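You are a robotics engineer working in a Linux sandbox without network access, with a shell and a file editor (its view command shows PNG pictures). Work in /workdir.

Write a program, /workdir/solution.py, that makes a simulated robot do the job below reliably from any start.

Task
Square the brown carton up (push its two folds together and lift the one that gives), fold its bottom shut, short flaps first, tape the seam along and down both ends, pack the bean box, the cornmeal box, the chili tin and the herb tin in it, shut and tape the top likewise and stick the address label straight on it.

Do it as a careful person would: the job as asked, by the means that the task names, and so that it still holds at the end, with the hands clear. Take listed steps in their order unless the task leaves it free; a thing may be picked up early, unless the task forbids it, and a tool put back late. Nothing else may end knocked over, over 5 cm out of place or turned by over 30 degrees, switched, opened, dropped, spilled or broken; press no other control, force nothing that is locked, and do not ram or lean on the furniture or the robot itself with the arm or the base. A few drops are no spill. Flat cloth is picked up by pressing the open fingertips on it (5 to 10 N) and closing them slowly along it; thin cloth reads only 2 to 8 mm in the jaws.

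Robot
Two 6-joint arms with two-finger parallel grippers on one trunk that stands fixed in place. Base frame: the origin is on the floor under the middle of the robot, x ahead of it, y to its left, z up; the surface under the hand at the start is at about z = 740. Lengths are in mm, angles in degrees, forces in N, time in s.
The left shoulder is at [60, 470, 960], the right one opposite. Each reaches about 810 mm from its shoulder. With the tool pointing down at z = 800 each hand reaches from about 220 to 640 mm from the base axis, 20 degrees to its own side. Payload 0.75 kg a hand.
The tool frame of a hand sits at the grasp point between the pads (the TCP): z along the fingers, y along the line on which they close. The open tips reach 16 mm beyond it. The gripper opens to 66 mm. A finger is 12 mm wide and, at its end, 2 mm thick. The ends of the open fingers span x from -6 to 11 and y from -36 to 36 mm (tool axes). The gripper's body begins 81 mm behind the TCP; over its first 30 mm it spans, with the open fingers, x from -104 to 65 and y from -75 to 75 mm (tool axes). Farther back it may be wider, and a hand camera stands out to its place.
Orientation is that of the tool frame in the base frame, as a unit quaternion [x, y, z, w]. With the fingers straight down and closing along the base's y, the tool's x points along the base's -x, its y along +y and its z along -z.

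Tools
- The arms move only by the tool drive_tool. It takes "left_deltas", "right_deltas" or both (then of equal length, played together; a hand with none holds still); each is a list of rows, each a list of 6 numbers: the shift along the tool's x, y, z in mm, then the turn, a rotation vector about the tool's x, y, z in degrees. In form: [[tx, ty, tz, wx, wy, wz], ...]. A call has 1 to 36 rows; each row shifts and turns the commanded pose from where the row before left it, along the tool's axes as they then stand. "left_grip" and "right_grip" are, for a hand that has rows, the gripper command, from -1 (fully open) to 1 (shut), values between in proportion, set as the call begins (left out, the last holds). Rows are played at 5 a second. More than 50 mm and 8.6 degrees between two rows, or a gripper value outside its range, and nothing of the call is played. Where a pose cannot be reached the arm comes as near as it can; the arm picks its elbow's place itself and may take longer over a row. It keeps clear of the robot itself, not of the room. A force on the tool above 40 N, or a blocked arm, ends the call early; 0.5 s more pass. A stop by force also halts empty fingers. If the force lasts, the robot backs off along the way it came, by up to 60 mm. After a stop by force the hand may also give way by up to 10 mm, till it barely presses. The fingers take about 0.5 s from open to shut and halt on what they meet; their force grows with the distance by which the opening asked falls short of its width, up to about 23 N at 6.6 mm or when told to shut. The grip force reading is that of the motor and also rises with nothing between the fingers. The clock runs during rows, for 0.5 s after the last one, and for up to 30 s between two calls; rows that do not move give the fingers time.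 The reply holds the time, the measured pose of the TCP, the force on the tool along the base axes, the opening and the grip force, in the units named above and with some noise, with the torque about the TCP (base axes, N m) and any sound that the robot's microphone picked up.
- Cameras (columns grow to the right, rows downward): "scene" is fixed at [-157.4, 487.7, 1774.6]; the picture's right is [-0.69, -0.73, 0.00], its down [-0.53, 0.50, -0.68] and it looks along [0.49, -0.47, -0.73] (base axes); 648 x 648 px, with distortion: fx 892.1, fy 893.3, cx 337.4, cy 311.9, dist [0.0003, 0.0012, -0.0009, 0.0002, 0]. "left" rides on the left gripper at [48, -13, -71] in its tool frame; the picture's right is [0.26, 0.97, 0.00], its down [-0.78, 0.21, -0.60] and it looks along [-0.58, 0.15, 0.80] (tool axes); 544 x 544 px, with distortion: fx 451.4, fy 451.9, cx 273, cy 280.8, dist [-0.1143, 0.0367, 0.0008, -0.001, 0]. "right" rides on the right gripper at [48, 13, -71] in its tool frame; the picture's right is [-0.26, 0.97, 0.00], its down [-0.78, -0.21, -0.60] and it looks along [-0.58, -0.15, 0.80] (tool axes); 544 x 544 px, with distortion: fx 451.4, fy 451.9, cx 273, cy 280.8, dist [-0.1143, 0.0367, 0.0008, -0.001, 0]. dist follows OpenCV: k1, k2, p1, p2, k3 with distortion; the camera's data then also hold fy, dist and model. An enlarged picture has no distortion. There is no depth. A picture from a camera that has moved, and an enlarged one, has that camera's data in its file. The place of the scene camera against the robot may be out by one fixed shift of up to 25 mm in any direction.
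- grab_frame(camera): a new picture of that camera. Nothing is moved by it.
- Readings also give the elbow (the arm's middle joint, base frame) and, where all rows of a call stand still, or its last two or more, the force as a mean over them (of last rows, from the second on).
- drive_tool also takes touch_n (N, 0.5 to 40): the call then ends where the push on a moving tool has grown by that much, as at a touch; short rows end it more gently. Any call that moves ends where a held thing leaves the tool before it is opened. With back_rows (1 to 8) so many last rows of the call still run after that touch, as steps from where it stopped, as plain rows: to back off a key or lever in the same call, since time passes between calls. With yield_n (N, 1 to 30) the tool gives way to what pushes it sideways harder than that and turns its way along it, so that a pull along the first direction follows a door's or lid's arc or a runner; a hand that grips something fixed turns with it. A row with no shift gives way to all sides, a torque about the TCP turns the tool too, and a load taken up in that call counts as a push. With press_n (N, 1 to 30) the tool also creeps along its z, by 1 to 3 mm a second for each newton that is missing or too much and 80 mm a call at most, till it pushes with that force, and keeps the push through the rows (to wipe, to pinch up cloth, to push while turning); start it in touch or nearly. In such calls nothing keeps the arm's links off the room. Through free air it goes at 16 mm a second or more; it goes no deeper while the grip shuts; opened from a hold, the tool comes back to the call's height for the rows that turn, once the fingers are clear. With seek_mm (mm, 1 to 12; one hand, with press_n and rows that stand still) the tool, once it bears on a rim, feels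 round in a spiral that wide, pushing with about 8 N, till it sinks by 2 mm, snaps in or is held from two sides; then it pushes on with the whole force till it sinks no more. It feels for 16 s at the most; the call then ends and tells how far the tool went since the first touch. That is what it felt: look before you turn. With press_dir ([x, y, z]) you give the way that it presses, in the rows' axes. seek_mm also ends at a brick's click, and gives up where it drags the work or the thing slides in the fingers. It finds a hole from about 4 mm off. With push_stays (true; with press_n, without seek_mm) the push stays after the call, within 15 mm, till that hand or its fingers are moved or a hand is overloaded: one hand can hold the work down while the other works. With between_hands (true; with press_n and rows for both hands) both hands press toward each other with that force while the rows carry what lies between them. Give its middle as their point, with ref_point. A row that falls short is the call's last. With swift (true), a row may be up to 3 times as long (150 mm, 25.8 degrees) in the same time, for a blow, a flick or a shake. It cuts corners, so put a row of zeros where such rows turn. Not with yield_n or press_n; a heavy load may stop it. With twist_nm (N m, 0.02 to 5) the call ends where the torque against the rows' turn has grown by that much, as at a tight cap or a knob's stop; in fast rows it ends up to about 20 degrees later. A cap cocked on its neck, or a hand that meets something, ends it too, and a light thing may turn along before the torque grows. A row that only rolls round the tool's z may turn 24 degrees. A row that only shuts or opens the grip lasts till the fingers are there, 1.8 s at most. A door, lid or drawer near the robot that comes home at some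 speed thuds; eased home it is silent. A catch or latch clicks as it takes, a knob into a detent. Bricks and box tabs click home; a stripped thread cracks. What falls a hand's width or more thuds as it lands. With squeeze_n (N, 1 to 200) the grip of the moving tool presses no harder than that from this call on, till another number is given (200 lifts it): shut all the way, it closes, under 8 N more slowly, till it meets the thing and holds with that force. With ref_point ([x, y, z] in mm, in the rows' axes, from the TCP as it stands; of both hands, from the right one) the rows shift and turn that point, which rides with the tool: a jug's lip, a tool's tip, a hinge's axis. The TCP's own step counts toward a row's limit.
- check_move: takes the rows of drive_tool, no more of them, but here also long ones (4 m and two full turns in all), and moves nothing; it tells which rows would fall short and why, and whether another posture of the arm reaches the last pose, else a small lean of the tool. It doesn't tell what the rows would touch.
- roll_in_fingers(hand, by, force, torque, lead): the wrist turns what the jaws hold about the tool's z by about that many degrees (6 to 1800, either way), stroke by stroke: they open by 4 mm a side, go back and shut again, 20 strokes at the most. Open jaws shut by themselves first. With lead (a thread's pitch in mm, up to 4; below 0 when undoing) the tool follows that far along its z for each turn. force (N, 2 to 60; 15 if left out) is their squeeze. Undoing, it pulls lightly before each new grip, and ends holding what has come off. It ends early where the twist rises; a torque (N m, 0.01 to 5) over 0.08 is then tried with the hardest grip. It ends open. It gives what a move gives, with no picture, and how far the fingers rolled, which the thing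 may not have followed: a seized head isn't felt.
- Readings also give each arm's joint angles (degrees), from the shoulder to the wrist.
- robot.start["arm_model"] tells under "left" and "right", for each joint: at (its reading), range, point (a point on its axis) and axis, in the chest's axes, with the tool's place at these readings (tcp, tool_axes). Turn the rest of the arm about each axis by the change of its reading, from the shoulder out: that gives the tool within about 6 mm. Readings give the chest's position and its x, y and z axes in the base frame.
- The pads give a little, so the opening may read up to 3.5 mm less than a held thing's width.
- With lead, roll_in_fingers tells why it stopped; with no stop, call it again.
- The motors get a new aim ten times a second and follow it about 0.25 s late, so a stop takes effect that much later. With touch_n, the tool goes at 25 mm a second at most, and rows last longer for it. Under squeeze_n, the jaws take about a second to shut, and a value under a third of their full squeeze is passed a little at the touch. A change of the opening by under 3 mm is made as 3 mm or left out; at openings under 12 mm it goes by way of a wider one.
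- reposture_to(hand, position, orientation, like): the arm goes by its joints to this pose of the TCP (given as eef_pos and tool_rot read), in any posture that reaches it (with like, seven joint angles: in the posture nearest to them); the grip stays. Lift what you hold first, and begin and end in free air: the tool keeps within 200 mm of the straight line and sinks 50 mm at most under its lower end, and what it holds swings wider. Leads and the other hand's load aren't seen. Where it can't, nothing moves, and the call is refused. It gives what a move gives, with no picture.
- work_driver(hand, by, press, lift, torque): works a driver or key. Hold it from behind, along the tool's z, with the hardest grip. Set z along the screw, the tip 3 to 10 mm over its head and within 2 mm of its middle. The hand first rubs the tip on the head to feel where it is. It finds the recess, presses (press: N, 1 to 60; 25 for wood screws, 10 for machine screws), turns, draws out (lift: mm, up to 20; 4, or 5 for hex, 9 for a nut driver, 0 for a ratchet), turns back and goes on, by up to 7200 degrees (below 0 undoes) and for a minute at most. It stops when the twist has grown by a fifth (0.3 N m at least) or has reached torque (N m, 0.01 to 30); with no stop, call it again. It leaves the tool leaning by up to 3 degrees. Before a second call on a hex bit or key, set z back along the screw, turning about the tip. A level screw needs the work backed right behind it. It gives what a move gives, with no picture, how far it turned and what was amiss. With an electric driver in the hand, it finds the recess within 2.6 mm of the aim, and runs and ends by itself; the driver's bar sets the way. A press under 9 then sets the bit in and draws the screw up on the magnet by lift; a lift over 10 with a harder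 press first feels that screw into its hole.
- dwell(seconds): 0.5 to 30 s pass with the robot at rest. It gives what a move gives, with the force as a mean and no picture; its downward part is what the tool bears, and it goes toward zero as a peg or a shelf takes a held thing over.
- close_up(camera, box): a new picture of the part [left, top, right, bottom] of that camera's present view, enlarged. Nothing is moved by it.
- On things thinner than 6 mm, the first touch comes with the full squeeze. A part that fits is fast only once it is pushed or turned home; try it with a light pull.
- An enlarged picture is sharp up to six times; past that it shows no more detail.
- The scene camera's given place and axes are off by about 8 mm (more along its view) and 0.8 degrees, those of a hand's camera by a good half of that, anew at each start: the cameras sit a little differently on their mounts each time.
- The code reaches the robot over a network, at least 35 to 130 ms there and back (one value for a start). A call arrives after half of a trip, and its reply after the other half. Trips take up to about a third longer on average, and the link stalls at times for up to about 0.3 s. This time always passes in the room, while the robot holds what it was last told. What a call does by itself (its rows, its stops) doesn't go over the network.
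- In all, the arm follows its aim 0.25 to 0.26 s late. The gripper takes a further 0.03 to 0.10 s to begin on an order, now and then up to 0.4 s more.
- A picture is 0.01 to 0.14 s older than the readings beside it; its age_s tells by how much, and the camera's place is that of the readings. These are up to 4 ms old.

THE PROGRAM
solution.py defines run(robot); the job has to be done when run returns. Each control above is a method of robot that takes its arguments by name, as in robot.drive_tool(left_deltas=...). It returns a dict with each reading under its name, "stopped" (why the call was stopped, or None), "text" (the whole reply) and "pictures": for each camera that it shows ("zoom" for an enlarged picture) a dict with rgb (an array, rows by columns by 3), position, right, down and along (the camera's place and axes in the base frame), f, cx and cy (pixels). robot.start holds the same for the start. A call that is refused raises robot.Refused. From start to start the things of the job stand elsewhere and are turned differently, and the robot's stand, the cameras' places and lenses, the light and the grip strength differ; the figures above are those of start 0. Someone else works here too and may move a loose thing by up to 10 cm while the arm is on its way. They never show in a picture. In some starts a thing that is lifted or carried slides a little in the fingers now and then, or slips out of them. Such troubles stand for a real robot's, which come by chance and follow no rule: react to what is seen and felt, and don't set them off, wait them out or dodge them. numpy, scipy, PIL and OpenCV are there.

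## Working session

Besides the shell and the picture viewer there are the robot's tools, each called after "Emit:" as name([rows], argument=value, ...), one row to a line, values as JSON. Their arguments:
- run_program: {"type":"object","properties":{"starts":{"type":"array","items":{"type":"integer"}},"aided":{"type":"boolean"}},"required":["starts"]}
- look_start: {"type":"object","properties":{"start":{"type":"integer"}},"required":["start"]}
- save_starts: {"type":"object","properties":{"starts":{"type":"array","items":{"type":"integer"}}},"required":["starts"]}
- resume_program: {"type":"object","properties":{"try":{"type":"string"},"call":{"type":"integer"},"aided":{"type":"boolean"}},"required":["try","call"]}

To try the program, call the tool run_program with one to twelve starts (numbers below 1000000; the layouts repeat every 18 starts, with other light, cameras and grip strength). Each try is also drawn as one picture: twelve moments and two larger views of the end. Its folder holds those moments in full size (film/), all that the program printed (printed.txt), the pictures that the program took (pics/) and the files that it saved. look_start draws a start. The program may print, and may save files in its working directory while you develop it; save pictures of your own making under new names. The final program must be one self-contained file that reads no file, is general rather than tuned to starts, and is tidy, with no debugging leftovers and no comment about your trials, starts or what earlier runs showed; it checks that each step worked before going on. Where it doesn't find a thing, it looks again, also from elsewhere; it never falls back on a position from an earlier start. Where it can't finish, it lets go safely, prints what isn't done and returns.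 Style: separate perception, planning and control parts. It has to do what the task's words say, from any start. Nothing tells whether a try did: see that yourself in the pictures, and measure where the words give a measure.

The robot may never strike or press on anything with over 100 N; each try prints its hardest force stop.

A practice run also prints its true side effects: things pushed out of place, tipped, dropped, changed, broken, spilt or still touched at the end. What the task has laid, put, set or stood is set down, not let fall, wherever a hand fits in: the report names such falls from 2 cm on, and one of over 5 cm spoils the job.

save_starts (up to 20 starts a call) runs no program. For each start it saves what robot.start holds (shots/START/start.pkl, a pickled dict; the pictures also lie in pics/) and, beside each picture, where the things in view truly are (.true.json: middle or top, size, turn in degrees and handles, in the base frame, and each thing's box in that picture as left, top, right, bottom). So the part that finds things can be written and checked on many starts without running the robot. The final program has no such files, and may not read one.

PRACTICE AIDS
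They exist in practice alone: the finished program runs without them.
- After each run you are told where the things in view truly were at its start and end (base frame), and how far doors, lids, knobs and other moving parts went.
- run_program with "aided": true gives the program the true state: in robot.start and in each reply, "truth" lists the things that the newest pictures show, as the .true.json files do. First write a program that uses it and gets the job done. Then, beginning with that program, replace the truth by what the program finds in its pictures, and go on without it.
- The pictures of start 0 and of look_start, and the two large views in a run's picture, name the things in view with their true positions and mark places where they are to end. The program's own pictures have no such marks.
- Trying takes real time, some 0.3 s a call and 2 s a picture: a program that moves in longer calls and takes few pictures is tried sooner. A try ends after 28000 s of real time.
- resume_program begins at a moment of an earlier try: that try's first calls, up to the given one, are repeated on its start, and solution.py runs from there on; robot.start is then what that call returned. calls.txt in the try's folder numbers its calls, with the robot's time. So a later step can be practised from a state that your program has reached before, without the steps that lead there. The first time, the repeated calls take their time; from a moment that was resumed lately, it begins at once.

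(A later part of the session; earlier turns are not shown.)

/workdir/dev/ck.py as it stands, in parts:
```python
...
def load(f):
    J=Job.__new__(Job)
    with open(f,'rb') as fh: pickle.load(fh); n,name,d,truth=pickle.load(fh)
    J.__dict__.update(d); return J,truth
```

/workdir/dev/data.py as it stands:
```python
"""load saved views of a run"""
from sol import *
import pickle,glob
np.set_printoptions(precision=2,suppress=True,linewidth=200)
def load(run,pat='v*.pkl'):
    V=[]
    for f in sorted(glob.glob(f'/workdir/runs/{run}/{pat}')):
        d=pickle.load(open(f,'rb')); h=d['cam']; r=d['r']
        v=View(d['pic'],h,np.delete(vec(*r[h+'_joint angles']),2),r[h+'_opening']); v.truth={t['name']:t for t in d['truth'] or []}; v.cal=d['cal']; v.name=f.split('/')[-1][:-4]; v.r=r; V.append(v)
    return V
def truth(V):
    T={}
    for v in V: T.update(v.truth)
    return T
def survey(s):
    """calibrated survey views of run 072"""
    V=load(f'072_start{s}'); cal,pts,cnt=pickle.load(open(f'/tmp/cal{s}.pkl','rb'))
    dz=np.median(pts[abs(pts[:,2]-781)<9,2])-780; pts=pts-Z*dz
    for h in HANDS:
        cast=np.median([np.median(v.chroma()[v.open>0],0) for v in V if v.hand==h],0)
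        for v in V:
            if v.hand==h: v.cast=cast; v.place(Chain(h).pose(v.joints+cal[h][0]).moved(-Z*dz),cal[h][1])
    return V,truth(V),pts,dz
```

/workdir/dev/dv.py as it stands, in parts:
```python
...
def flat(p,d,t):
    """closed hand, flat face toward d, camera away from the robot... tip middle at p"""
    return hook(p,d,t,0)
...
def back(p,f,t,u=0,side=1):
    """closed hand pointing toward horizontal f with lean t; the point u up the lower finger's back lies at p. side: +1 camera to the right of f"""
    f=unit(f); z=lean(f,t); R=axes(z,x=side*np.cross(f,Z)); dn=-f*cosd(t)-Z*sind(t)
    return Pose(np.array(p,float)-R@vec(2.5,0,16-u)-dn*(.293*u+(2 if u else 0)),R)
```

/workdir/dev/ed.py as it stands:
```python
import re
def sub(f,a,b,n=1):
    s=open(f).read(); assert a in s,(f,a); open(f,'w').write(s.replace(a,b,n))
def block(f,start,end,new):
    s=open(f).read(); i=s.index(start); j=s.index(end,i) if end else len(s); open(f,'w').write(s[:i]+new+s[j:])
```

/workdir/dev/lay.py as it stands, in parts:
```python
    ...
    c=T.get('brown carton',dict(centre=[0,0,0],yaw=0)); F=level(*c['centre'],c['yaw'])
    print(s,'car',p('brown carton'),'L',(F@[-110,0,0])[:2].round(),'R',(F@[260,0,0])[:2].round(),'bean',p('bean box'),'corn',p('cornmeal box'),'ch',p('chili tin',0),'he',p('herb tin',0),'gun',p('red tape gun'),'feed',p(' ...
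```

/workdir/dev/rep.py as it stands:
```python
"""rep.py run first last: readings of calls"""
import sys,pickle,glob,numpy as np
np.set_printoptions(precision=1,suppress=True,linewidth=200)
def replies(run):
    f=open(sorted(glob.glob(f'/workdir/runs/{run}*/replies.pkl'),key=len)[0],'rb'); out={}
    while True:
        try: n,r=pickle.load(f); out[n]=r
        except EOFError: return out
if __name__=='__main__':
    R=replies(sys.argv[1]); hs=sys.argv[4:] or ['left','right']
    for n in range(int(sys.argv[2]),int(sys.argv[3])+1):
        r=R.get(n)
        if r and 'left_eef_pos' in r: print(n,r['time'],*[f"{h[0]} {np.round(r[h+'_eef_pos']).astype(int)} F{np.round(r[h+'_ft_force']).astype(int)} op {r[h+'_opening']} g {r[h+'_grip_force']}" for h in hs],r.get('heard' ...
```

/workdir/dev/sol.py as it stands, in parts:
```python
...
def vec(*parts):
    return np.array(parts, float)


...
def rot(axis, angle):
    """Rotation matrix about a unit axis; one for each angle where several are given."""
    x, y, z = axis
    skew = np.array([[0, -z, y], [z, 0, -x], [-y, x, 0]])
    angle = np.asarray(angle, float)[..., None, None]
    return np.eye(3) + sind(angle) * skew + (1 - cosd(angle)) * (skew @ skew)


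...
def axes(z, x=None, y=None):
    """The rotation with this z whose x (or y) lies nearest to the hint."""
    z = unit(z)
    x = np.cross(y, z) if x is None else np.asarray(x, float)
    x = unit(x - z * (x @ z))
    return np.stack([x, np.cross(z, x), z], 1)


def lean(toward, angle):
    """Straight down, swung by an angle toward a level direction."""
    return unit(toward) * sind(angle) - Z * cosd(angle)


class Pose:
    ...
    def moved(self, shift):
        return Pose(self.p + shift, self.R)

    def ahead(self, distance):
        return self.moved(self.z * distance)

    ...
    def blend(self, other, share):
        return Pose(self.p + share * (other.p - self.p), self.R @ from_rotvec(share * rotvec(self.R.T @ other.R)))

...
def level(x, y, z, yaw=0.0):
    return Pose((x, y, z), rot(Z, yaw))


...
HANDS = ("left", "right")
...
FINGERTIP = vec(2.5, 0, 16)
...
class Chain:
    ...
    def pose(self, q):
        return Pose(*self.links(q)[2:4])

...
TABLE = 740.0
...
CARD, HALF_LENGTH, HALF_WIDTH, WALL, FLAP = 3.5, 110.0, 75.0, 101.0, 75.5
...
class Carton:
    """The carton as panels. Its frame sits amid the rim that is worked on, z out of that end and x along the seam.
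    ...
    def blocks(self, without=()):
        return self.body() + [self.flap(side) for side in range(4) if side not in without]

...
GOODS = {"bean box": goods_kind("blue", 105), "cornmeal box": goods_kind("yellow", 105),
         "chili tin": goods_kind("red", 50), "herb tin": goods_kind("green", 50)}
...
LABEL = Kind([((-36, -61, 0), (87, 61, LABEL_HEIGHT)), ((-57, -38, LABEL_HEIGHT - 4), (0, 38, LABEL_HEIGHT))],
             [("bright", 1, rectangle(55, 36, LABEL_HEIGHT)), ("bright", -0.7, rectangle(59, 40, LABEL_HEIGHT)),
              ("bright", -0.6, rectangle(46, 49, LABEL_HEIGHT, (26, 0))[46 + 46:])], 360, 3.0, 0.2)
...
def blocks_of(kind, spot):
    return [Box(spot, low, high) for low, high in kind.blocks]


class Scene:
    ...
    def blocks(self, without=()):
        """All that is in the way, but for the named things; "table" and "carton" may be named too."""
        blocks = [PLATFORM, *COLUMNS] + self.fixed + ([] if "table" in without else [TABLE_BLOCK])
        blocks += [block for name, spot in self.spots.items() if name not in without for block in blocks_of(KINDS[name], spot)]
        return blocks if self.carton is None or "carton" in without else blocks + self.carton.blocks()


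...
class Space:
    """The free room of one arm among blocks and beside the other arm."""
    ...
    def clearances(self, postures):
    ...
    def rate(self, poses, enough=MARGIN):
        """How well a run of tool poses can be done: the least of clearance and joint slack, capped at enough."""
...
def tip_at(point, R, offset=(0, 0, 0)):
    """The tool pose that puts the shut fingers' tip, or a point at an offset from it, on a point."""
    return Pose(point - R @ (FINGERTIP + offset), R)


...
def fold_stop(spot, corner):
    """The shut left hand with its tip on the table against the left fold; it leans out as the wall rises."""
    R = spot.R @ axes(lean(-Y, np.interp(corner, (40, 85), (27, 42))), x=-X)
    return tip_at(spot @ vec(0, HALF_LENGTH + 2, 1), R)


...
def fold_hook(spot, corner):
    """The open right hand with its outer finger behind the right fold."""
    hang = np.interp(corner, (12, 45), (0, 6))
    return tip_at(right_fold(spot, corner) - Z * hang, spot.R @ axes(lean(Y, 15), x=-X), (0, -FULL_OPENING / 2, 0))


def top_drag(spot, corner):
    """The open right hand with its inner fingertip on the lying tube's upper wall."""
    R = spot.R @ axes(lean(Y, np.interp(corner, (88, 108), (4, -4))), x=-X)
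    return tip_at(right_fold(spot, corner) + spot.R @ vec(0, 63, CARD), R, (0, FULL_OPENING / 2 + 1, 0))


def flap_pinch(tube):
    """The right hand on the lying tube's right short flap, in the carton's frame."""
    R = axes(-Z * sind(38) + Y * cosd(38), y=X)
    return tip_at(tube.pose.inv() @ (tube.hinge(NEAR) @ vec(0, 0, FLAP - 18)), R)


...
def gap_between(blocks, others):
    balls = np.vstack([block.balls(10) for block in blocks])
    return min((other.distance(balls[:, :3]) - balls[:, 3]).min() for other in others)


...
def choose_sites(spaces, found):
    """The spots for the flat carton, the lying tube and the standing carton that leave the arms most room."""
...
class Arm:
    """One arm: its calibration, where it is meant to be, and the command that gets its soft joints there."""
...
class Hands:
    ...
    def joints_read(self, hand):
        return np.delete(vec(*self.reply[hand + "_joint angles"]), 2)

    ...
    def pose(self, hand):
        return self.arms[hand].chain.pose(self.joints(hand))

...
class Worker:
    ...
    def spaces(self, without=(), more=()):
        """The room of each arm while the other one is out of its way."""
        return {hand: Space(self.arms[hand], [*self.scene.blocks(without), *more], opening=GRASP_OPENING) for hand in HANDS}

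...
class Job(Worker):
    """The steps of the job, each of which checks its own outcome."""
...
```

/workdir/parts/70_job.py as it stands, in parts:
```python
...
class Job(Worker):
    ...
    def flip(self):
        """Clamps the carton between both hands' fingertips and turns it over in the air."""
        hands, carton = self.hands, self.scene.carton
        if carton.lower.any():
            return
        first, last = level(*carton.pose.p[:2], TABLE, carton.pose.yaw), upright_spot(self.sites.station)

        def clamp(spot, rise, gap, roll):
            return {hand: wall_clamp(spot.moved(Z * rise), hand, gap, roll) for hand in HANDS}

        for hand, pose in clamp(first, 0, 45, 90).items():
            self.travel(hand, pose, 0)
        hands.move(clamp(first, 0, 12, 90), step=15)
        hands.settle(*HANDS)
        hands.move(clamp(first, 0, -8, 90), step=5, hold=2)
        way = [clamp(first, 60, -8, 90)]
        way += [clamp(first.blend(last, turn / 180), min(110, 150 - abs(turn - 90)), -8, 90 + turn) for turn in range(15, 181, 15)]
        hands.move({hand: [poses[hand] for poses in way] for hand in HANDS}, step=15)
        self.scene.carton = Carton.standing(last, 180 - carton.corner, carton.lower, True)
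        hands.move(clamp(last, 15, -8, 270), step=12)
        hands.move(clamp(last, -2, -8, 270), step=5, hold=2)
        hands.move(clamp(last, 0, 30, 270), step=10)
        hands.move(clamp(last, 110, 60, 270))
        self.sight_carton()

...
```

```bash
cd /workdir && ./py - <<'E'
from ed import *
sub('parts/70_job.py','''        """Clamps the carton between both hands' fingertips and turns it over in the air."""''','''        """Clamps the carton between both hands' fingertips and turns it over in the air.

        It swings ahead by its weight and friction drags it on past upright, so the hands roll too far and then back.
        """''')
sub('parts/70_job.py','''        way = [clamp(first, 60, -8, 90)]
        way += [clamp(first.blend(last, turn / 180), min(110, 150 - abs(turn - 90)), -8, 90 + turn) for turn in range(15, 181, 15)]
''','''        way = [clamp(first.blend(last, turn / 225), min(60 + turn, 110), -8, 90 + turn) for turn in range(0, 226, 15)]
        way += [clamp(last, 60 + turn, -8, 270 + turn) for turn in (30, 15, 0)]
''')
E
cut -c1-200 runs/101_start12/log.txt | sed -n 1,40p; ./py dev/rep.py 101_start12 100 125 | sed 's/ g [0-9.]*//g' | cut -c1-170
```

```text
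   carton [448.0, -228.0, 742.0] -129.0 0 in [413.0, -200.0, 818.0] kb=0 kt=0 kw=178 fb=0 ft=0 lb=0 lt=0 lw=2 rb=-0 rt=-0 rw=2
   est [ 445.6 -227.2  740. ] -127.9
== CK 66 before 01make_room t=138.9
   find blue [265.   51.8 740. ] -31.9 score 1.32
   find yellow [426.1   3.2 740. ] -0.8 score 1.28
   find red [257.5 -51.4 740. ] 0.0 score 1.32
   carton [448.0, -228.0, 742.0] -129.0 0 in [413.0, -200.0, 818.0] kb=0 kt=0 kw=178 fb=0 ft=0 lb=0 lt=0 lw=2 rb=-0 rt=-0 rw=2
   est [ 445.6 -227.2  740. ] -127.9
== CK 109 before 02place_flat t=205.3
   find brown [ 448.  -229.6  740. ] -38.8 score 0.63
   fit [ 448.7 -228.5  -38.9] +- [0.5 0.6 0.2] 0.71
   find brown [ 403.1 -175.7  740. ] -22.6 score 0.59
   fit [ 403.3 -176.1  -22.4] +- [0.5 0.4 0.2] 0.73
   find brown [ 397.3 -174.9  740. ] -20.7 score 0.62
   fit [ 398.9 -174.3  -21.1] +- [0.5 0.5 0.2] 0.72
   find brown [ 395.3 -175.5  740. ] -20.2 score 0.61
   fit [ 396.5 -174.1  -20.5] +- [0.5 0.5 0.2] 0.65
   find brown [ 382.1 -170.5  740. ] -3.8 score 0.6
   fit [ 382.4 -169.3   -4.3] +- [0.4 0.4 0.2] 0.78
   find brown [ 396.8 -168.1  740. ] -8.4 score 0.63
   fit [ 397.  -167.8   -8.7] +- [0.5 0.5 0.2] 0.55
   carton [448.0, -228.0, 742.0] -129.0 0 in [352.0, -161.0, 818.0] kb=0 kt=0 kw=178 fb=0 ft=0 lb=0 lt=0 lw=2 rb=0 rt=0 rw=2
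   est [ 397.  -167.8  740. ] -98.7
== CK 149 before 03square t=270.8
  STOP 154 stopped in row 18 (left hand): the arm was blocked; the commanded pose is now the measured one
  RETRY 154 stopped in row 18 (left hand): the arm was blocked; the commanded pose is now the measured one ['square:1784', 'lift_fold:1756', 'move:1352', 'play:1373']
   carton [448.0, -228.0, 742.0] -129.0 0 in [353.0, -162.0, 819.0] kb=0 kt=0 kw=178 fb=0 ft=0 lb=0 lt=0 lw=2 rb=0 rt=0 rw=2
   est [ 397.  -167.8  740. ] -98.7
   fit [ 401.6 -162.8   -8.4    1.8] +- [0.5 0.7 0.3 0.6] 0.9
   fit [ 410.4 -145.1   -9.8    1.9] +- [0.5 0.8 0.3 0.6] 0.83
  STOP 182 stopped in row 2 (left hand): the force on the tool passed its limit at 40 N (the readings are from after the stop); the commanded pose is now the measured one
  RETRY 182 stopped in row 2 (left hand): the force on the tool passed its limit at 40 N (the readings are from after the stop); the commanded pose is now the measured one ['square:1784', 'lift_fold:1
   carton [410.0, -145.0, 742.0] -100.0 0 in [366.0, -137.0, 818.0] kb=0 kt=-0 kw=178 fb=0 ft=0 lb=-0 lt=-1 lw=2 rb=0 rt=0 rw=2
   est [ 347.9 -210.4  746. ] yaw 80.2 corner 1.9 [0. 0. 0. 0.]
   fit [ 410.4 -144.7   -9.7    1.7] +- [0.5 0.8 0.3 0.6] 0.88
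  STOP 199 stopped in row 3 (left hand): the force on the tool passed its limit at 40 N (the readings are from after the stop); the commanded pose is now the measured one
  RETRY 199 stopped in row 3 (left hand): the force on the tool passed its limit at 40 N (the readings are from after the stop); the commanded pose is now the measured one ['square:1784', 'lift_fold:1
   carton [410.0, -145.0, 742.0] -100.0 0 in [366.0, -137.0, 818.0] kb=0 kt=-0 kw=178 fb=0 ft=0 lb=-0 lt=-1 lw=2 rb=0 rt=0 rw=2
   est [ 348.  -210.1  745.8] yaw 80.3 corner 1.7 [0. 0. 0. 0.]
   fit [ 410.7 -144.1   -9.7    1.8] +- [0.5 0.8 0.3 0.6] 0.91
100 191.6 l [261 -48 775] F[ 0 -1  1] op 62.0 r [ 374 -527 1024] F[0 0 0] op 66.0  
101 193.5 l [260 -47 773] F[0 5 3] op 49.0 r [ 374 -527 1024] F[0 0 0] op 66.0  
102 195.1 l [259 -48 839] F[ 0  0 -2] op 49.0 r [ 374 -527 1024] F[0 0 0] op 66.0  
103 199.1 l [544 246 850] F[0 0 1] op 49.0 r [ 374 -527 1024] F[0 0 0] op 66.0  
104 200.2 l [545 245 793] F[1 0 0] op 49.0 r [ 374 -527 1024] F[0 0 0] op 66.0  
105 201.4 l [544 245 780] F[1 0 1] op 49.0 r [ 374 -527 1024] F[-1 -1  0] op 66.0  
106 202.7 l [544 246 779] F[ 0 -1  2] op 62.0 r [ 374 -527 1024] F[1 0 1] op 66.0  
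107 204.1 l [513 242 864] F[ 6 -3  0] op 62.0 r [ 374 -527 1024] F[-1 -2  0] op 66.0  
109 205.3 l [512 242 864] F[ 4 -2 -2] op 62.0 r [ 374 -527 1024] F[0 0 1] op 66.0  
110 208.1 l [ 373  526 1020] F[4 0 1] op 62.0 r [ 374 -527 1024] F[0 1 0] op 66.0  
111 210.8 l [ 372  526 1019] F[3 1 1] op 62.0 r [ 344 -331 1066] F[-3  0 -2] op 66.0  
113 214.1 l [ 372  526 1019] F[3 0 1] op 62.0 r [ 489 -176  806] F[-4 -2  1] op 0.0  
114 215.4 l [ 372  526 1019] F[2 0 1] op 62.0 r [ 489 -176  766] F[-3 -2  2] op 0.0  
115 219.6 l [ 372  526 1018] F[3 0 0] op 62.0 r [ 425 -110  766] F[5 0 6] op 0.0  
116 220.5 l [ 372  526 1018] F[2 0 0] op 62.0 r [ 414 -102  814] F[ 1  0 -2] op 0.0  
117 221.4 l [ 371  526 1018] F[2 0 0] op 62.0 r [ 422 -109  815] F[0 0 0] op 0.0  
118 223.8 l [ 371  526 1018] F[1 0 1] op 62.0 r [ 348 -316 1068] F[2 2 2] op 66.0  
120 226.9 l [ 371  526 1018] F[2 0 0] op 62.0 r [ 429 -112  806] F[-3 -2  1] op 0.0  
121 228.2 l [ 371  526 1018] F[2 0 0] op 62.0 r [ 429 -112  768] F[1 1 2] op 0.0  
122 230.6 l [ 371  526 1018] F[0 0 0] op 62.0 r [ 421 -108  766] F[5 1 5] op 0.0  
123 231.6 l [ 371  526 1018] F[1 0 0] op 62.0 r [ 415 -102  819] F[-1  0 -2] op 0.0  
124 232.4 l [ 371  526 1018] F[ 0  1 -1] op 62.0 r [ 421 -105  820] F[-1 -1  0] op 0.0  
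125 234.8 l [ 371  526 1018] F[2 0 0] op 62.0 r [ 323 -279 1070] F[3 2 2] op 65.9  
```

View /workdir/runs/101_start12/film.png

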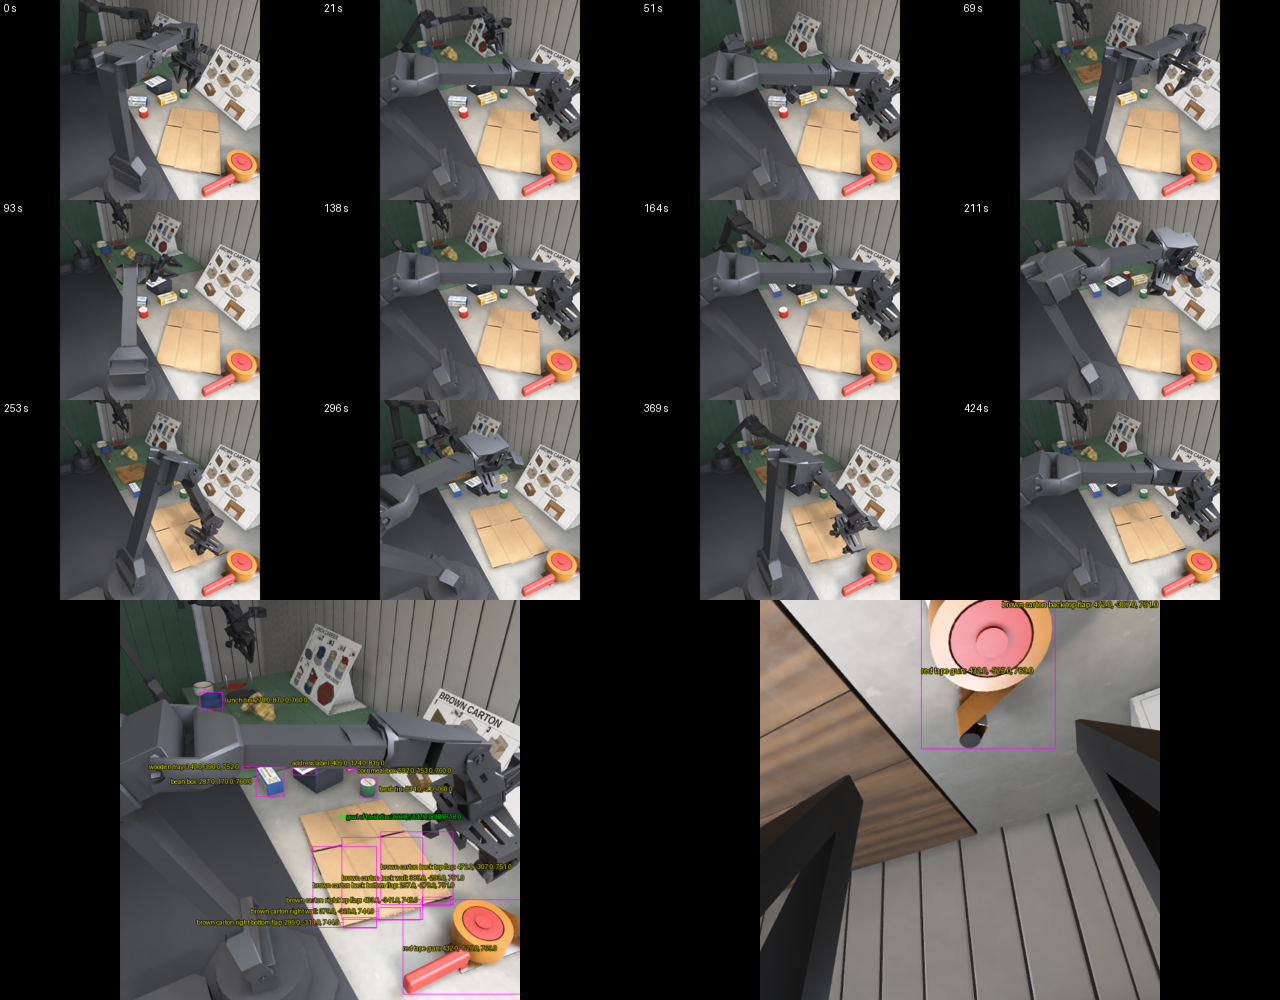

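```bash
cd /workdir && ./py - <<'E'
from rep import *
from sol import *
import glob
R=replies('101_start12')
fh=open(glob.glob('/workdir/runs/101_start12/ck_*03square.pkl')[0],'rb'); pickle.load(fh); n,name,d,tr=pickle.load(fh)
A=d['hands'].arms; S=d['scene']
print(d['sites'].flat.p,d['sites'].flat.yaw,d['sites'].tube.p,S.spots['label'].p,S.spots['label'].yaw,tr['label feeder'], A['left'].offsets)
for n in [*range(150,183)]:
    r=R.get(n)
    if r and 'left_eef_pos' in r:
        q={h:np.delete(vec(*r[h+'_joint angles']),2)+A[h].offsets for h in HANDS}
        T={h:A[h].chain.pose(q[h]) for h in HANDS}
        sp=Space(A['left'],blocks_of(LABEL,S.spots['label']),opening=0)
        print(n,r['time'],*[f"{h[0]} {(T[h]@FINGERTIP).round().astype(int)} F{np.round(r[h+'_ft_force']).astype(int)}" for h in HANDS],'clear',sp.clearances(q['left']).round(),q['left'].round(),(r.get('stopped') or '')[:40])
E
cat parts/50_routes.py | sed -n 4,45p; sed -n 40,111p parts/20_arm.py
```

```text
[ 400. -175.  740.] -8.0 [ 396.5 -199.8  740. ] [408.4 121.4 740. ] 15.718469028221623 {'name': 'label feeder', 'centre': [432.0, 129.0, 777.0], 'size': [120.0, 118.0, 75.0], 'yaw': -74.0, 'tilt': 0, 'foot_top_z': [740.0, 815.0]} [ 0.4  0.1 -0.6 -0.7  0.2  0.7]
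150 273.4 l [ 376  527 1004] F[ 0 -1  1] r [ 359 -413  806] F[1 0 2] clear [381.] [-10. -20. 120.   0.  60.  -1.] 
151 277.8 l [417 -27 788] F[-4  4  1] r [ 359 -414  805] F[0 1 1] clear [14.] [47. 51. 62. 27. 52. 24.] 
152 279.2 l [416 -51 754] F[-3  3  5] r [ 361 -402  762] F[ 0 -1  2] clear [2.] [49. 59. 54. 26. 51. 26.] 
153 280.6 l [416 -55 749] F[-2  0  8] r [ 360 -401  758] F[ 1 -1  2] clear [5.] [49. 60. 54. 27. 50. 25.] 
154 284.8 l [412 -58 739] F[0 0 0] r [ 367 -391  767] F[0 1 1] clear [9.] [49. 62. 51. 26. 52. 27.] stopped in row 18 (left hand): the arm w
156 287.5 l [412 -58 739] F[0 1 0] r [ 369 -390  878] F[ 0  0 -1] clear [9.] [49. 62. 51. 26. 52. 27.] 
157 290.0 l [413 -61 858] F[ 0  0 -2] r [ 369 -391  879] F[ 0  0 -2] clear [88.] [50. 51. 48. 22. 63. 33.] 
158 290.9 l [414 -61 859] F[ 1  0 -2] r [ 369 -392  879] F[0 0 1] clear [88.] [50. 51. 48. 22. 63. 33.] 
159 292.8 l [414 -61 859] F[ 0 -1 -2] r [ 236 -274 1060] F[ 0 -1 -2] clear [88.] [50. 51. 48. 22. 63. 33.] 
161 293.8 l [412 -59 856] F[-3  3  1] r [ 236 -274 1061] F[ 1  1 -2] clear [86.] [50. 52. 48. 22. 64. 33.] 
162 296.3 l [ 238   22 1038] F[ 2 -6  1] r [ 236 -274 1062] F[ 1 -1 -1] clear [258.] [71. 14. 74. -6. 77. -1.] 
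164 298.9 l [ 238   23 1038] F[ 0 -4  0] r [ 363 -409  808] F[2 1 2] clear [258.] [71. 14. 74. -7. 77. -1.] 
165 301.7 l [425 -21 786] F[-4  4  1] r [ 362 -410  806] F[1 1 1] clear [13.] [46. 52. 62. 27. 52. 23.] 
166 303.1 l [430 -42 769] F[-14  19  22] r [ 366 -397  765] F[1 0 1] clear [-0.] [47. 57. 55. 26. 52. 27.] 
167 304.4 l [431 -46 769] F[-11  16  27] r [ 366 -397  757] F[ 0 -1  1] clear [2.] [47. 57. 54. 27. 52. 26.] 
168 305.4 l [431 -45 769] F[-11  16  28] r [ 367 -396  758] F[-1  0 -2] clear [2.] [47. 57. 54. 27. 52. 26.] 
169 312.8 l [393 -73 746] F[ 3 -7  4] r [ 375 -337  852] F[ 1  0 -2] clear [16.] [51. 60. 54. 30. 50. 24.] 
171 313.8 l [396 -38 784] F[ 4 -5 -2] r [ 373 -361  899] F[ 0  0 -1] clear [6.] [48. 51. 65. 31. 50. 20.] 
172 315.6 l [395 -37 783] F[ 4 -5 -2] r [ 240 -269 1061] F[ 0  0 -1] clear [5.] [48. 51. 65. 31. 50. 20.] 
174 318.2 l [ 242   27 1039] F[ 2 -4  2] r [ 239 -269 1062] F[ 1 -1 -1] clear [255.] [65. 10. 80.  5. 72. 10.] 
176 320.9 l [ 242   28 1039] F[ 3 -5  1] r [ 366 -391  803] F[0 1 2] clear [255.] [65. 10. 80.  5. 72. 10.] 
177 323.4 l [434  -4 788] F[-3  3  1] r [ 366 -392  802] F[0 0 1] clear [14.] [44. 51. 63. 28. 53. 20.] 
178 324.8 l [440 -25 769] F[-15  17  21] r [ 367 -379  760] F[-1 -1  1] clear [-6.] [45. 56. 57. 28. 52. 23.] 
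179 326.2 l [440 -28 770] F[-17  19  29] r [ 369 -379  755] F[0 0 2] clear [-5.] [45. 56. 56. 28. 53. 23.] 
180 327.1 l [440 -27 769] F[-18  19  30] r [ 372 -378  755] F[-2 -1  1] clear [-6.] [45. 56. 56. 28. 53. 23.] 
181 328.1 l [440 -28 770] F[-16  19  29] r [ 371 -378  755] F[0 0 0] clear [-6.] [45. 56. 56. 28. 53. 23.] 
182 329.0 l [440 -28 769] F[ 0 -1  0] r [ 370 -375  755] F[1 1 0] clear [-6.] [45. 57. 56. 28. 53. 23.] stopped in row 2 (left hand): the force 

class Space:
    """The free room of one arm among blocks and beside the other arm."""

    MARGIN = 22.0

    def __init__(self, arm, blocks, other=None, opening=None):
        self.arm, self.blocks = arm, blocks
        self.tool = arm.tool_balls(opening)
        self.other = None if other is None else other.chain.balls(other.q, other.tool_balls())

    def clearances(self, postures):
        centres, radii = self.arm.chain.balls(postures, self.tool)
        room = np.min([block.distance(centres) for block in self.blocks], 0)
        room[:, :Chain.SHOULDER_BALLS] = np.inf
        if self.other is not None:
            others, sizes = self.other[0][0], self.other[1]
            squares = np.sum(centres ** 2, -1)[..., None] + np.sum(others ** 2, -1) - 2 * centres @ others.T
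            room = np.minimum(room, (np.sqrt(np.maximum(squares, 0)) - sizes - 8).min(-1))
        return (room - radii).min(-1)

    def rate(self, poses, enough=MARGIN):
        """How well a run of tool poses can be done: the least of clearance and joint slack, capped at enough."""
        postures = [self.arm.chain.solve(pose) for pose in poses]
        least = min(map(slack, postures))
        if least < 0 or np.abs(np.diff(postures, axis=0)).max(initial=0) > 130:
            return -1000.0
        reach = min(200 - q[2] for q in postures), min(q[2] - 22 for q in postures)
        return min(enough, 3 * least, 3 * min(reach), self.clearances(postures).min())

    def route(self, goal):
        """Postures to go through, by the joints, from the arm's aim to a goal posture.

        Near its ends a route may be as tight as they are. Where no roomy one is found, a tighter one has to do.
        """
        start, chain = self.arm.q, self.arm.chain
        ends = self.clearances([start, goal])
        nodes = [start, goal]
        for q, rise, back in itertools.product((start, goal), (0, 40, 110, 200), (0, 25, 60)):
            nodes.append(chain.solve(chain.pose(q).ahead(-back).moved(Z * rise)) if rise or back else None)
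        chance = np.random.default_rng(0)
        for margin, widening in ((self.MARGIN, 0.08),) * 2 + ((self.MARGIN, 0.035),) * 2 + ((16, 0.02), (12, 0.01), (8, 0)):

    def solve(self, pose, bend=1):
        """The elbow-up posture for a tool pose with the wrist bent one way; None out of reach."""
        span = pose.p - pose.z * self.TOOL - self.shoulder
        length = norm(span)
        if not 60 < length < self.UPPER + self.FORE - 1:
            return None
        slant = np.degrees(np.arccos(span[2] / length))
        upper, fore = (np.degrees(np.arccos((a * a + length ** 2 - b * b) / (2 * a * length)))
                       for a, b in ((self.UPPER, self.FORE), (self.FORE, self.UPPER)))
        m = (rot(Z, heading(span)) @ rot(Y, slant + fore - 90)).T @ pose.R @ rot(Y, -90)
        wrist = np.degrees([self.sense * np.arctan2(bend * m[1, 0], -bend * m[2, 0]),
                            bend * np.arccos(np.clip(m[0, 0], -1, 1)),
                            self.sense * np.arctan2(bend * m[0, 1], bend * m[0, 2])])
        return vec(self.sense * heading(span), slant - upper - self.CRANK, upper + fore + self.CRANK, *wrist)

    def torques(self, q, force, point):
        """Joint torques (N m) of a force on the hand."""
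        elbow, wrist, _, _, spins = self.links(q)
        pivots = np.array([self.shoulder, self.shoulder, elbow, wrist, wrist, wrist])
        return np.sum(np.cross(point - pivots, force) * spins, 1) / 1000

    def turn_over(self, first, last, point):
        """Postures from one bend of the wrist to the other that keep a point of the tool on a straight line."""
        ends, postures = [self.pose(q) @ point for q in (first, last)], [first]
        for share in np.linspace(0, 1, 13)[1:]:
            q = postures[-1] + (last - first) / 12
            for _ in range(4):
                now = self.pose(q) @ point
                slopes = 1000 * np.array([self.torques(q, way, now)[:3] for way in (X, Y, Z)])
                q[:3] += np.degrees(np.linalg.solve(slopes, ends[0] + share * (ends[1] - ends[0]) - now))
            postures.append(q)
        return postures[1:]

    def own_weight(self, q):
        """Joint torques (N m) of the arm's own weight."""
        elbow, wrist, point, tool, _ = self.links(q)
        masses = ((7.8, self.shoulder + 0.68 * (elbow - self.shoulder), 2), (7.2, elbow + 0.7 * (wrist - elbow), 3),
                  (7.4, point + tool @ vec(-10, 0, -115), 6))
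        return sum(self.torques(q, -weight * Z, at) * (np.arange(6) < joints) for weight, at, joints in masses)

    def balls(self, q, tool_balls):
        """Centres (postures, balls, 3) and radii of balls that cover the arm and what rides on the tool."""
        elbow, wrist, point, tool, _ = self.links(np.atleast_2d(q))
        centres = [self.shoulder + share * (elbow - self.shoulder) for share in (0.55, 0.8, 1.0)]
        centres += [elbow + share * (wrist - elbow) for share in np.linspace(0.15, 1, 7)]
        riding = point[:, None] + tool_balls[:, :3] @ tool.transpose(0, 2, 1)
        return np.concatenate([np.stack(centres, 1), riding], 1), np.r_[[48] * 3, [40] * 7, tool_balls[:, 3]]


def slack(q):
    """Degrees to the nearest joint limit, or to the straight wrist where the arm loses a freedom."""
    if q is None:
        return -np.inf
    return min((q - JOINT_RANGE[:, 0]).min(), (JOINT_RANGE[:, 1] - q).min(), abs(q[4]) - 6, q[2] - 20)


def gripper_balls(hand, opening):
    """Rows of centre and radius, in tool axes, that cover the gripper."""
    finger = [(2.5 + side * x, y, z, radius) for side in (-1, 1) for x, y, z, radius in
              ((3, 2, 12, 4), (5, 3, 3, 6), (7, 5, -9, 8), (10, 8, -24, 10), (13, 11, -42, 13), (8, 10, -61, 13))]
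    balls = [(x, side * (y + opening / 2), z, radius) for x, y, z, radius in finger for side in (-1, 1)]
    balls += [(0, y, -81, 17) for y in np.linspace(-60, 60, 7)]
    balls += [(48, -13 * SIDE[hand], -80, 19), (30, -8 * SIDE[hand], -92, 18), (-82, 0, -117, 28), (-48, 0, -125, 20),
              (-5, 0, -112, 33), (-5, 0, -148, 35)]
    return np.array(balls, float)


def camera_mount(hand):
    """The nominal frame of a hand's camera in tool axes."""
    side = SIDE[hand]
    return Pose((48, -13 * side, -71), axes((-0.58, 0.15 * side, 0.80), x=(0.26 * side, 0.97, 0)))
```

```bash
cd /workdir && cat dev/t_sites.py dev/ck.py; ls runs/*/ck_*01make_room.pkl | sed 's/.*runs.//' | tr '\n' ' ' | sed 's#/ck_[0-9]*_01make_room.pkl##g'; cat dev/lay.py | head -40
```

```text
from data import *
import sys,time
def draw(sc,room,moves):
    im=np.full((560,1300,3),255,np.uint8); px=lambda p:(int(520-p[1]),int(760-p[0]))
    for p in sc.bare: cv2.circle(im,px(p),2,(200,230,200),-1)
    def box(b,c,t=1): cv2.polylines(im,[cv2.convexHull(np.array([px(p) for p in b.corners()]))],True,c,t)
    for b in room: box(b,(255,200,120))
    for b in sc.blocks(['table'])[1:]: box(b,(0,0,0),2)
    for n,a,b in moves: box(blocks_of(GOODS[n],a)[0],(0,0,255)); cv2.line(im,px(a.p),px(b.p),(0,0,255))
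    return cv2.resize(im,None,fx=.5,fy=.5,interpolation=cv2.INTER_AREA)
class Virt(Job):
    def __init__(s,sc): s.scene=sc; s.arms={h:Arm(h) for h in HANDS}; s.moves=[]
    def park(s,*h): pass
    def pick(s,h,n,g,k=BASE):
        s.held=n,g
        if k.gap(BASE)[1]>1: print('    skew',rotvec(k.R).round())
    def set_down(s,h,p):
        n,g=s.held; print('   ',n,h,p.p[:2].round(),round(p.yaw),'off',round(abs((g@FINGERTIP)[0])),'slant',round(np.degrees(np.arccos(-g.z[2])))); s.moves.append((n,s.scene.spots[n],p)); s.scene.spots[n]=p
if __name__=='__main__':
  ims=[]
  for s in sys.argv[1:]:
    J=Virt(pickle.load(open(f'/tmp/scene{s}.pkl','rb'))); t=time.time()
    try: J.make_room()
    except Trouble as e: print(e)
    si=J.sites; S=J.spaces([*GOODS,'flat carton','table'])
    print(s,[(v.p[:2].round().tolist(),round(v.yaw)) for v in si],round(rate_squaring(S,si.flat,si.tube)),round(rate_station(S,si.station)),round(time.time()-t,1))
    ims.append(draw(J.scene,working_room(si,J.scene.spots['flat carton']),J.moves))
  while len(ims)%2: ims.append(ims[0]*0)
  cv2.imwrite('pics/a.jpg',np.vstack([np.hstack(ims[i:i+2]) for i in range(0,len(ims),2)]))
from h import *
def load(f):
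    J=Job.__new__(Job)
    with open(f,'rb') as fh: pickle.load(fh); n,name,d,truth=pickle.load(fh)
    J.__dict__.update(d); return J,truth
096_start0 096_start1 096_start2 096_start9 098_start1 098_start2 098_start3 098_start4 098_start5 098_start6 098_start7 098_start8 099_start1 099_start10 099_start12 099_start13 099_start3 099_start4 099_start5 099_start6 099_start7 099_start8 101_start1 101_start10 101_start11 101_start12 101_start13 101_start3 101_start4 101_start5 101_start7 101_start8 import json,glob,pickle
from dv import *
for s in range(18):
    T={}
    for f in glob.glob(f'shots/{s}/pics/*.true.json'):
        d=json.load(open(f)); d=d if isinstance(d,list) else d.get('things',d)
        for t in d: T[t['name']]=t
    st=pickle.load(open(f'shots/{s}/start.pkl','rb'))
    def p(n,y=True):
        t=T.get(n)
        if not t: return '   ?   '
        c=t.get('centre') or t.get('top'); return f"({c[0]:.0f},{c[1]:.0f}"+(f",{t.get('yaw',0):.0f})" if y else ')')
    c=T.get('brown carton',dict(centre=[0,0,0],yaw=0)); F=level(*c['centre'],c['yaw'])
    print(s,'car',p('brown carton'),'L',(F@[-110,0,0])[:2].round(),'R',(F@[260,0,0])[:2].round(),'bean',p('bean box'),'corn',p('cornmeal box'),'ch',p('chili tin',0),'he',p('herb tin',0),'gun',p('red tape gun'),'feed',p('label feeder'),'leaf',p('leaflet'),'cam',np.round(st['pictures']['scene']['position']))
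```

```bash
cd /workdir && ls /tmp/scene*.pkl | wc -l; cat > /tmp/t.py <<'E'
from data import *
import sys
def parts(spaces,flat,tube):
    lying = Carton.lying(tube, 90)
    runs = (("left", [fold_stop(flat, 2).moved(flat.y*8+Z*6),fold_stop(flat, 2), fold_stop(flat, 45), fold_stop(tube, 88)]),
            ("right", [fold_hook(flat, 2).moved(-flat.y*8), fold_hook(flat, 45), fold_hook(tube, 88), top_drag(tube, 90), top_drag(tube, 135)]),
            ("right", [(lying.pose @ flap_pinch(lying)).ahead(-back).moved(-Y * 7) for back in (0, 40)]))
    shapes = Carton.lying(flat, 2).blocks() + Carton.lying(tube, 135).blocks()
    return np.array([gap_between(shapes, spaces["left"].blocks), *(spaces[hand].rate(poses) for hand, poses in runs)]).round()
for s in range(18):
    J=Job.__new__(Job); J.scene=pickle.load(open(f'/tmp/scene{s}.pkl','rb')); J.arms={h:Arm(h) for h in HANDS}
    S=J.spaces([*GOODS,'flat carton','table']); si=choose_sites(S,J.scene.spots['flat carton'])
    print(s,si.flat.p[:2],round(si.flat.yaw),si.tube.p[1].round(),parts(S,si.flat,si.tube),'feeder',J.scene.spots['label'].p[:2].round())
    if s in(12,):
        for x in (385,400,415):
            for y in (-175,-190,-205,-220):
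                for yaw in (0,-8,-16): f=level(x,y,TABLE,yaw); print('   ',x,y,yaw,parts(S,f,f.moved(f.y*min(0,-200-y))))
E
./py /tmp/t.py
```

```text
6Traceback (most recent call last):
  File "/tmp/t.py", line 11, in <module>
    J=Job.__new__(Job); J.scene=pickle.load(open(f'/tmp/scene{s}.pkl','rb')); J.arms={h:Arm(h) for h in HANDS}
                                            ~~~~^^^^^^^^^^^^^^^^^^^^^^^^^^^
FileNotFoundError: [Errno 2] No such file or directory: '/tmp/scene0.pkl'
```

```bash
cd /workdir && sed -i 's#^for s in range(18):#import glob,ck\nfor s in range(18):\n    fs=sorted(glob.glob(f"/workdir/runs/*_start{s}/ck_*01make_room.pkl"))\n    if not fs: continue#; s#J=Job.__new__(Job); J.scene=pickle.load(open(f./tmp/scene{s}.pkl.,.rb.));#J=ck.load(fs[-1])[0];#' /tmp/t.py && ./py /tmp/t.py; ./py dev/lay.py | sed 's/bean.*gun/gun/; s/cam.*//'
```

```text
0 [ 419.2 -157.6] 0 -200.0 [56. 22. 19. 22.] feeder [549. 142.]
1 [ 400. -120.] 0 -200.0 [68. 22. 22. 20.] feeder [543. 144.]
2 [ 368.8 -155.2] -1 -200.0 [52. 22. 19. 17.] feeder [500. 144.]
3 [385. -90.] 0 -200.0 [29. 22.  9. 17.] feeder [636. 139.]
4 [ 400. -120.] 0 -200.0 [41. 20. 22. 20.] feeder [554. 110.]
5 [ 385. -150.] 0 -220.0 [10. 13. 22. 17.] feeder [550.  42.]
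6 [ 349.6 -166. ] -2 -200.0 [29. 22.  9. 14.] feeder [558. 133.]
7 [ 400. -120.] 0 -200.0 [68. 22. 22. 20.] feeder [555. 143.]
8 [ 400. -120.] 0 -200.0 [35. 22. 22. 20.] feeder [577. 208.]
9 [ 385. -120.] 0 -200.0 [12. 19. 22. 17.] feeder [572.  36.]
10 [ 370.  -157.6] 0 -200.0 [56. 22. 20. 17.] feeder [499. 143.]
11 [ 373.6 -108.4] 0 -200.0 [57. 22. 20. 17.] feeder [503. 192.]
12 [ 400. -175.] -8 -200.0 [12.  7. 22. 17.] feeder [408. 121.]
    385 -175 0 [24. -6.  3. 17.]
    385 -175 -8 [12.  3. 22. 17.]
    385 -175 -16 [ 2.  7. 22. 14.]
    385 -190 0 [ 9.  9.  2. 17.]
    385 -190 -8 [-3. 17. 22. 17.]
    385 -190 -16 [  -13. -1000.    22.    15.]
    385 -205 0 [-6. 20.  2. 17.]
    385 -205 -8 [-17.   7.  22.  17.]
    385 -205 -16 [  -17. -1000.    22.    16.]
    385 -220 0 [-17.  14.   1.  17.]
    385 -220 -8 [  -17. -1000.    11.    17.]
    385 -220 -16 [  -17. -1000.    15.    16.]
    400 -175 0 [24. -4. -9. 20.]
    400 -175 -8 [12.  7. 22. 17.]
    400 -175 -16 [    2. -1000.    22.    17.]
    400 -190 0 [ 9. 11. -9. 20.]
    400 -190 -8 [-3. 10. 22. 17.]
    400 -190 -16 [  -13. -1000.    22.    17.]
    400 -205 0 [-6. 18. -9. 20.]
    400 -205 -8 [  -17. -1000.    22.    17.]
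    400 -205 -16 [  -17. -1000.    22.    17.]
    400 -220 0 [-17.   5.  -9.  20.]
    400 -220 -8 [  -17. -1000.    11.    17.]
    400 -220 -16 [  -17. -1000.    16.    17.]
    415 -175 0 [24.  0. -9. 22.]
    415 -175 -8 [13. 11. 13. 20.]
    415 -175 -16 [    3. -1000.    22.    17.]
    415 -190 0 [  9.  15. -22.  22.]
    415 -190 -8 [   -2. -1000.    13.    21.]
    415 -190 -16 [  -12. -1000.    22.    18.]
    415 -205 0 [ -6.   9. -22.  22.]
    415 -205 -8 [  -17. -1000.    12.    22.]
    415 -205 -16 [  -17. -1000.    22.    19.]
    415 -220 0 [  -17. -1000.   -22.    22.]
    415 -220 -8 [  -17. -1000.    12.    22.]
    415 -220 -16 [  -17. -1000.    16.    19.]
13 [367.6 -58. ] -1 -200.0 [53. 22. 21. 17.] feeder [502. 241.]
0 car (422,-158,-90) L [422. -48.] R [ 422. -418.] gun    ?    feed (578,142,-90) leaf    ?    
1 car (365,-216,-77) L [ 340. -109.] R [ 423. -469.] gun    ?    feed (561,145,-88) leaf    ?    
2 car (372,-157,-90) L [372. -47.] R [ 372. -417.] gun    ?    feed (528,143,-90) leaf    ?    
3 car (365,-110,-66) L [320. -10.] R [ 471. -348.] gun    ?    feed    ?    leaf    ?    
4 car    ?    L [-110.    0.] R [260.   0.] gun    ?    feed (583,98,-95) leaf    ?    
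5 car (422,-258,-90) L [ 422. -148.] R [ 422. -518.] gun    ?    feed (578,42,-90) leaf    ?    
6 car (348,-165,-91) L [350. -55.] R [ 343. -425.] gun    ?    feed    ?    leaf    ?    
7 car (436,-179,-114) L [481. -79.] R [ 330. -417.] gun    ?    feed    ?    leaf    ?    
8 car (358,-148,-72) L [324. -43.] R [ 438. -395.] gun    ?    feed (599,202,-89) leaf    ?    
9 car (389,-235,-118) L [ 441. -138.] R [ 267. -465.] gun    ?    feed    ?    leaf    ?    
10 car (372,-158,-90) L [372. -48.] R [ 372. -418.] gun    ?    feed (528,142,-90) leaf    ?    
11 car (372,-107,-90) L [372.   3.] R [ 372. -367.] gun    ?    feed (528,193,-90) leaf    ?    
12 car    ?    L [-110.    0.] R [260.   0.] gun    ?    feed (432,129,-74) leaf    ?    
13 car (372,-58,-90) L [372.  52.] R [ 372. -318.] gun    ?    feed    ?    leaf    ?    
14 car    ?    L [-110.    0.] R [260.   0.] gun    ?    feed (528,42,-90) leaf (731,-322,-90) 
15 car (342,-76,-80) L [323.  32.] R [ 387. -332.] gun    ?    feed    ?    leaf    ?    
16 car (422,-208,-90) L [422. -98.] R [ 422. -468.] gun    ?    feed (578,92,-90) leaf    ?    
17 car (416,-167,-104) L [443. -60.] R [ 353. -419.] gun    ?    feed    ?    leaf    ?    
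```

```bash
cd /workdir && cat > /tmp/t.py <<'E'
from data import *
import sys,glob,ck
def fs(spot,corner,tw,roll,l0):
    R = spot.R @ rot(Z,tw)@ axes(lean(-Y, np.interp(corner, (40, 85), (l0, 42))), x=-X)@rot(Z,roll)
    return tip_at(spot @ vec(0, HALF_LENGTH + 2, 1), R)
for s in (12,5,9,4):
    J=ck.load(sorted(glob.glob(f"/workdir/runs/*_start{s}/ck_*01make_room.pkl"))[-1])[0]; J.arms={h:Arm(h) for h in HANDS}
    S=J.spaces([*GOODS,'flat carton','table']); si=choose_sites(S,J.scene.spots['flat carton'])
    f=si.flat.moved(Y*8); print(s)
    for l0 in (27,20):
      for tw in (0,20,35,50):
        print('  ',l0,tw,[round(S['left'].rate([fs(f,2,tw,r,l0).moved(f.y*8+Z*6),fs(f,2,tw,r,l0),fs(f,45,tw,r,l0),fs(si.tube,88,tw,r,l0)],40)) for r in (-35,0,35)])
E
./py /tmp/t.py
```

```text
12
   27 0 [-7, -1, 21]
   27 20 [-6, -10, 3]
   27 35 [-22, 3, -5]
   27 50 [-17, 7, -4]
   20 0 [1, 7, 14]
   20 20 [-6, -2, 13]
   20 35 [-22, 7, 5]
   20 50 [-17, 7, 3]
5
   27 0 [11, 13, 31]
   27 20 [24, 25, 26]
   27 35 [17, 18, 19]
   27 50 [-1000, 40, 39]
   20 0 [11, 13, 31]
   20 20 [24, 25, 26]
   20 35 [17, 18, 19]
   20 50 [-1000, 40, 39]
9
   27 0 [30, 19, 40]
   27 20 [19, 20, 20]
   27 35 [7, 8, 8]
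   27 50 [-1000, 38, 40]
   20 0 [30, 19, 40]
   20 20 [19, 20, 20]
   20 35 [7, 8, 8]
   20 50 [-1000, 38, 40]
4
   27 0 [5, 17, 35]
   27 20 [25, 25, 26]
   27 35 [9, 10, 11]
   27 50 [-1000, 40, 40]
   20 0 [12, 27, 35]
   20 20 [25, 25, 26]
   20 35 [9, 10, 11]
   20 50 [-1000, 40, 40]
--
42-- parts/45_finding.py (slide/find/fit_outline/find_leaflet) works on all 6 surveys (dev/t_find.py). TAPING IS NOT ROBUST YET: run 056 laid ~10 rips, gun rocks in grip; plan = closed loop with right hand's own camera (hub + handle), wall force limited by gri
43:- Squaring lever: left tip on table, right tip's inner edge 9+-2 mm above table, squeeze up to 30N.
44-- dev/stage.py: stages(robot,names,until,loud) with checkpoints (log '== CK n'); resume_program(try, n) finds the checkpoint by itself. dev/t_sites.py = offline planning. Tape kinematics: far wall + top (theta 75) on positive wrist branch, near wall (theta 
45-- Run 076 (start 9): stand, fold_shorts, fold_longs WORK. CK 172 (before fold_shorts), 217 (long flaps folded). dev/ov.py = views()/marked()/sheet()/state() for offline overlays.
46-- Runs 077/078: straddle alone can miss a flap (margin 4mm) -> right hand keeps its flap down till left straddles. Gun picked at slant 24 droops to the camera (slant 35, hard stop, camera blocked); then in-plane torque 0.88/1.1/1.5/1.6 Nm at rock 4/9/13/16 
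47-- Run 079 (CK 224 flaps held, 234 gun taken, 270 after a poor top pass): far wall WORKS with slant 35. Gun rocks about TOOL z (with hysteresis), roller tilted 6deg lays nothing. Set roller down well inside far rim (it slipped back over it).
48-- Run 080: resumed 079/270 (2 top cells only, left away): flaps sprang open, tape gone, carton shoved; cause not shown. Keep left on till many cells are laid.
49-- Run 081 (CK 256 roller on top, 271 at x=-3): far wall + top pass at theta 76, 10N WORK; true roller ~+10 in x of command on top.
```

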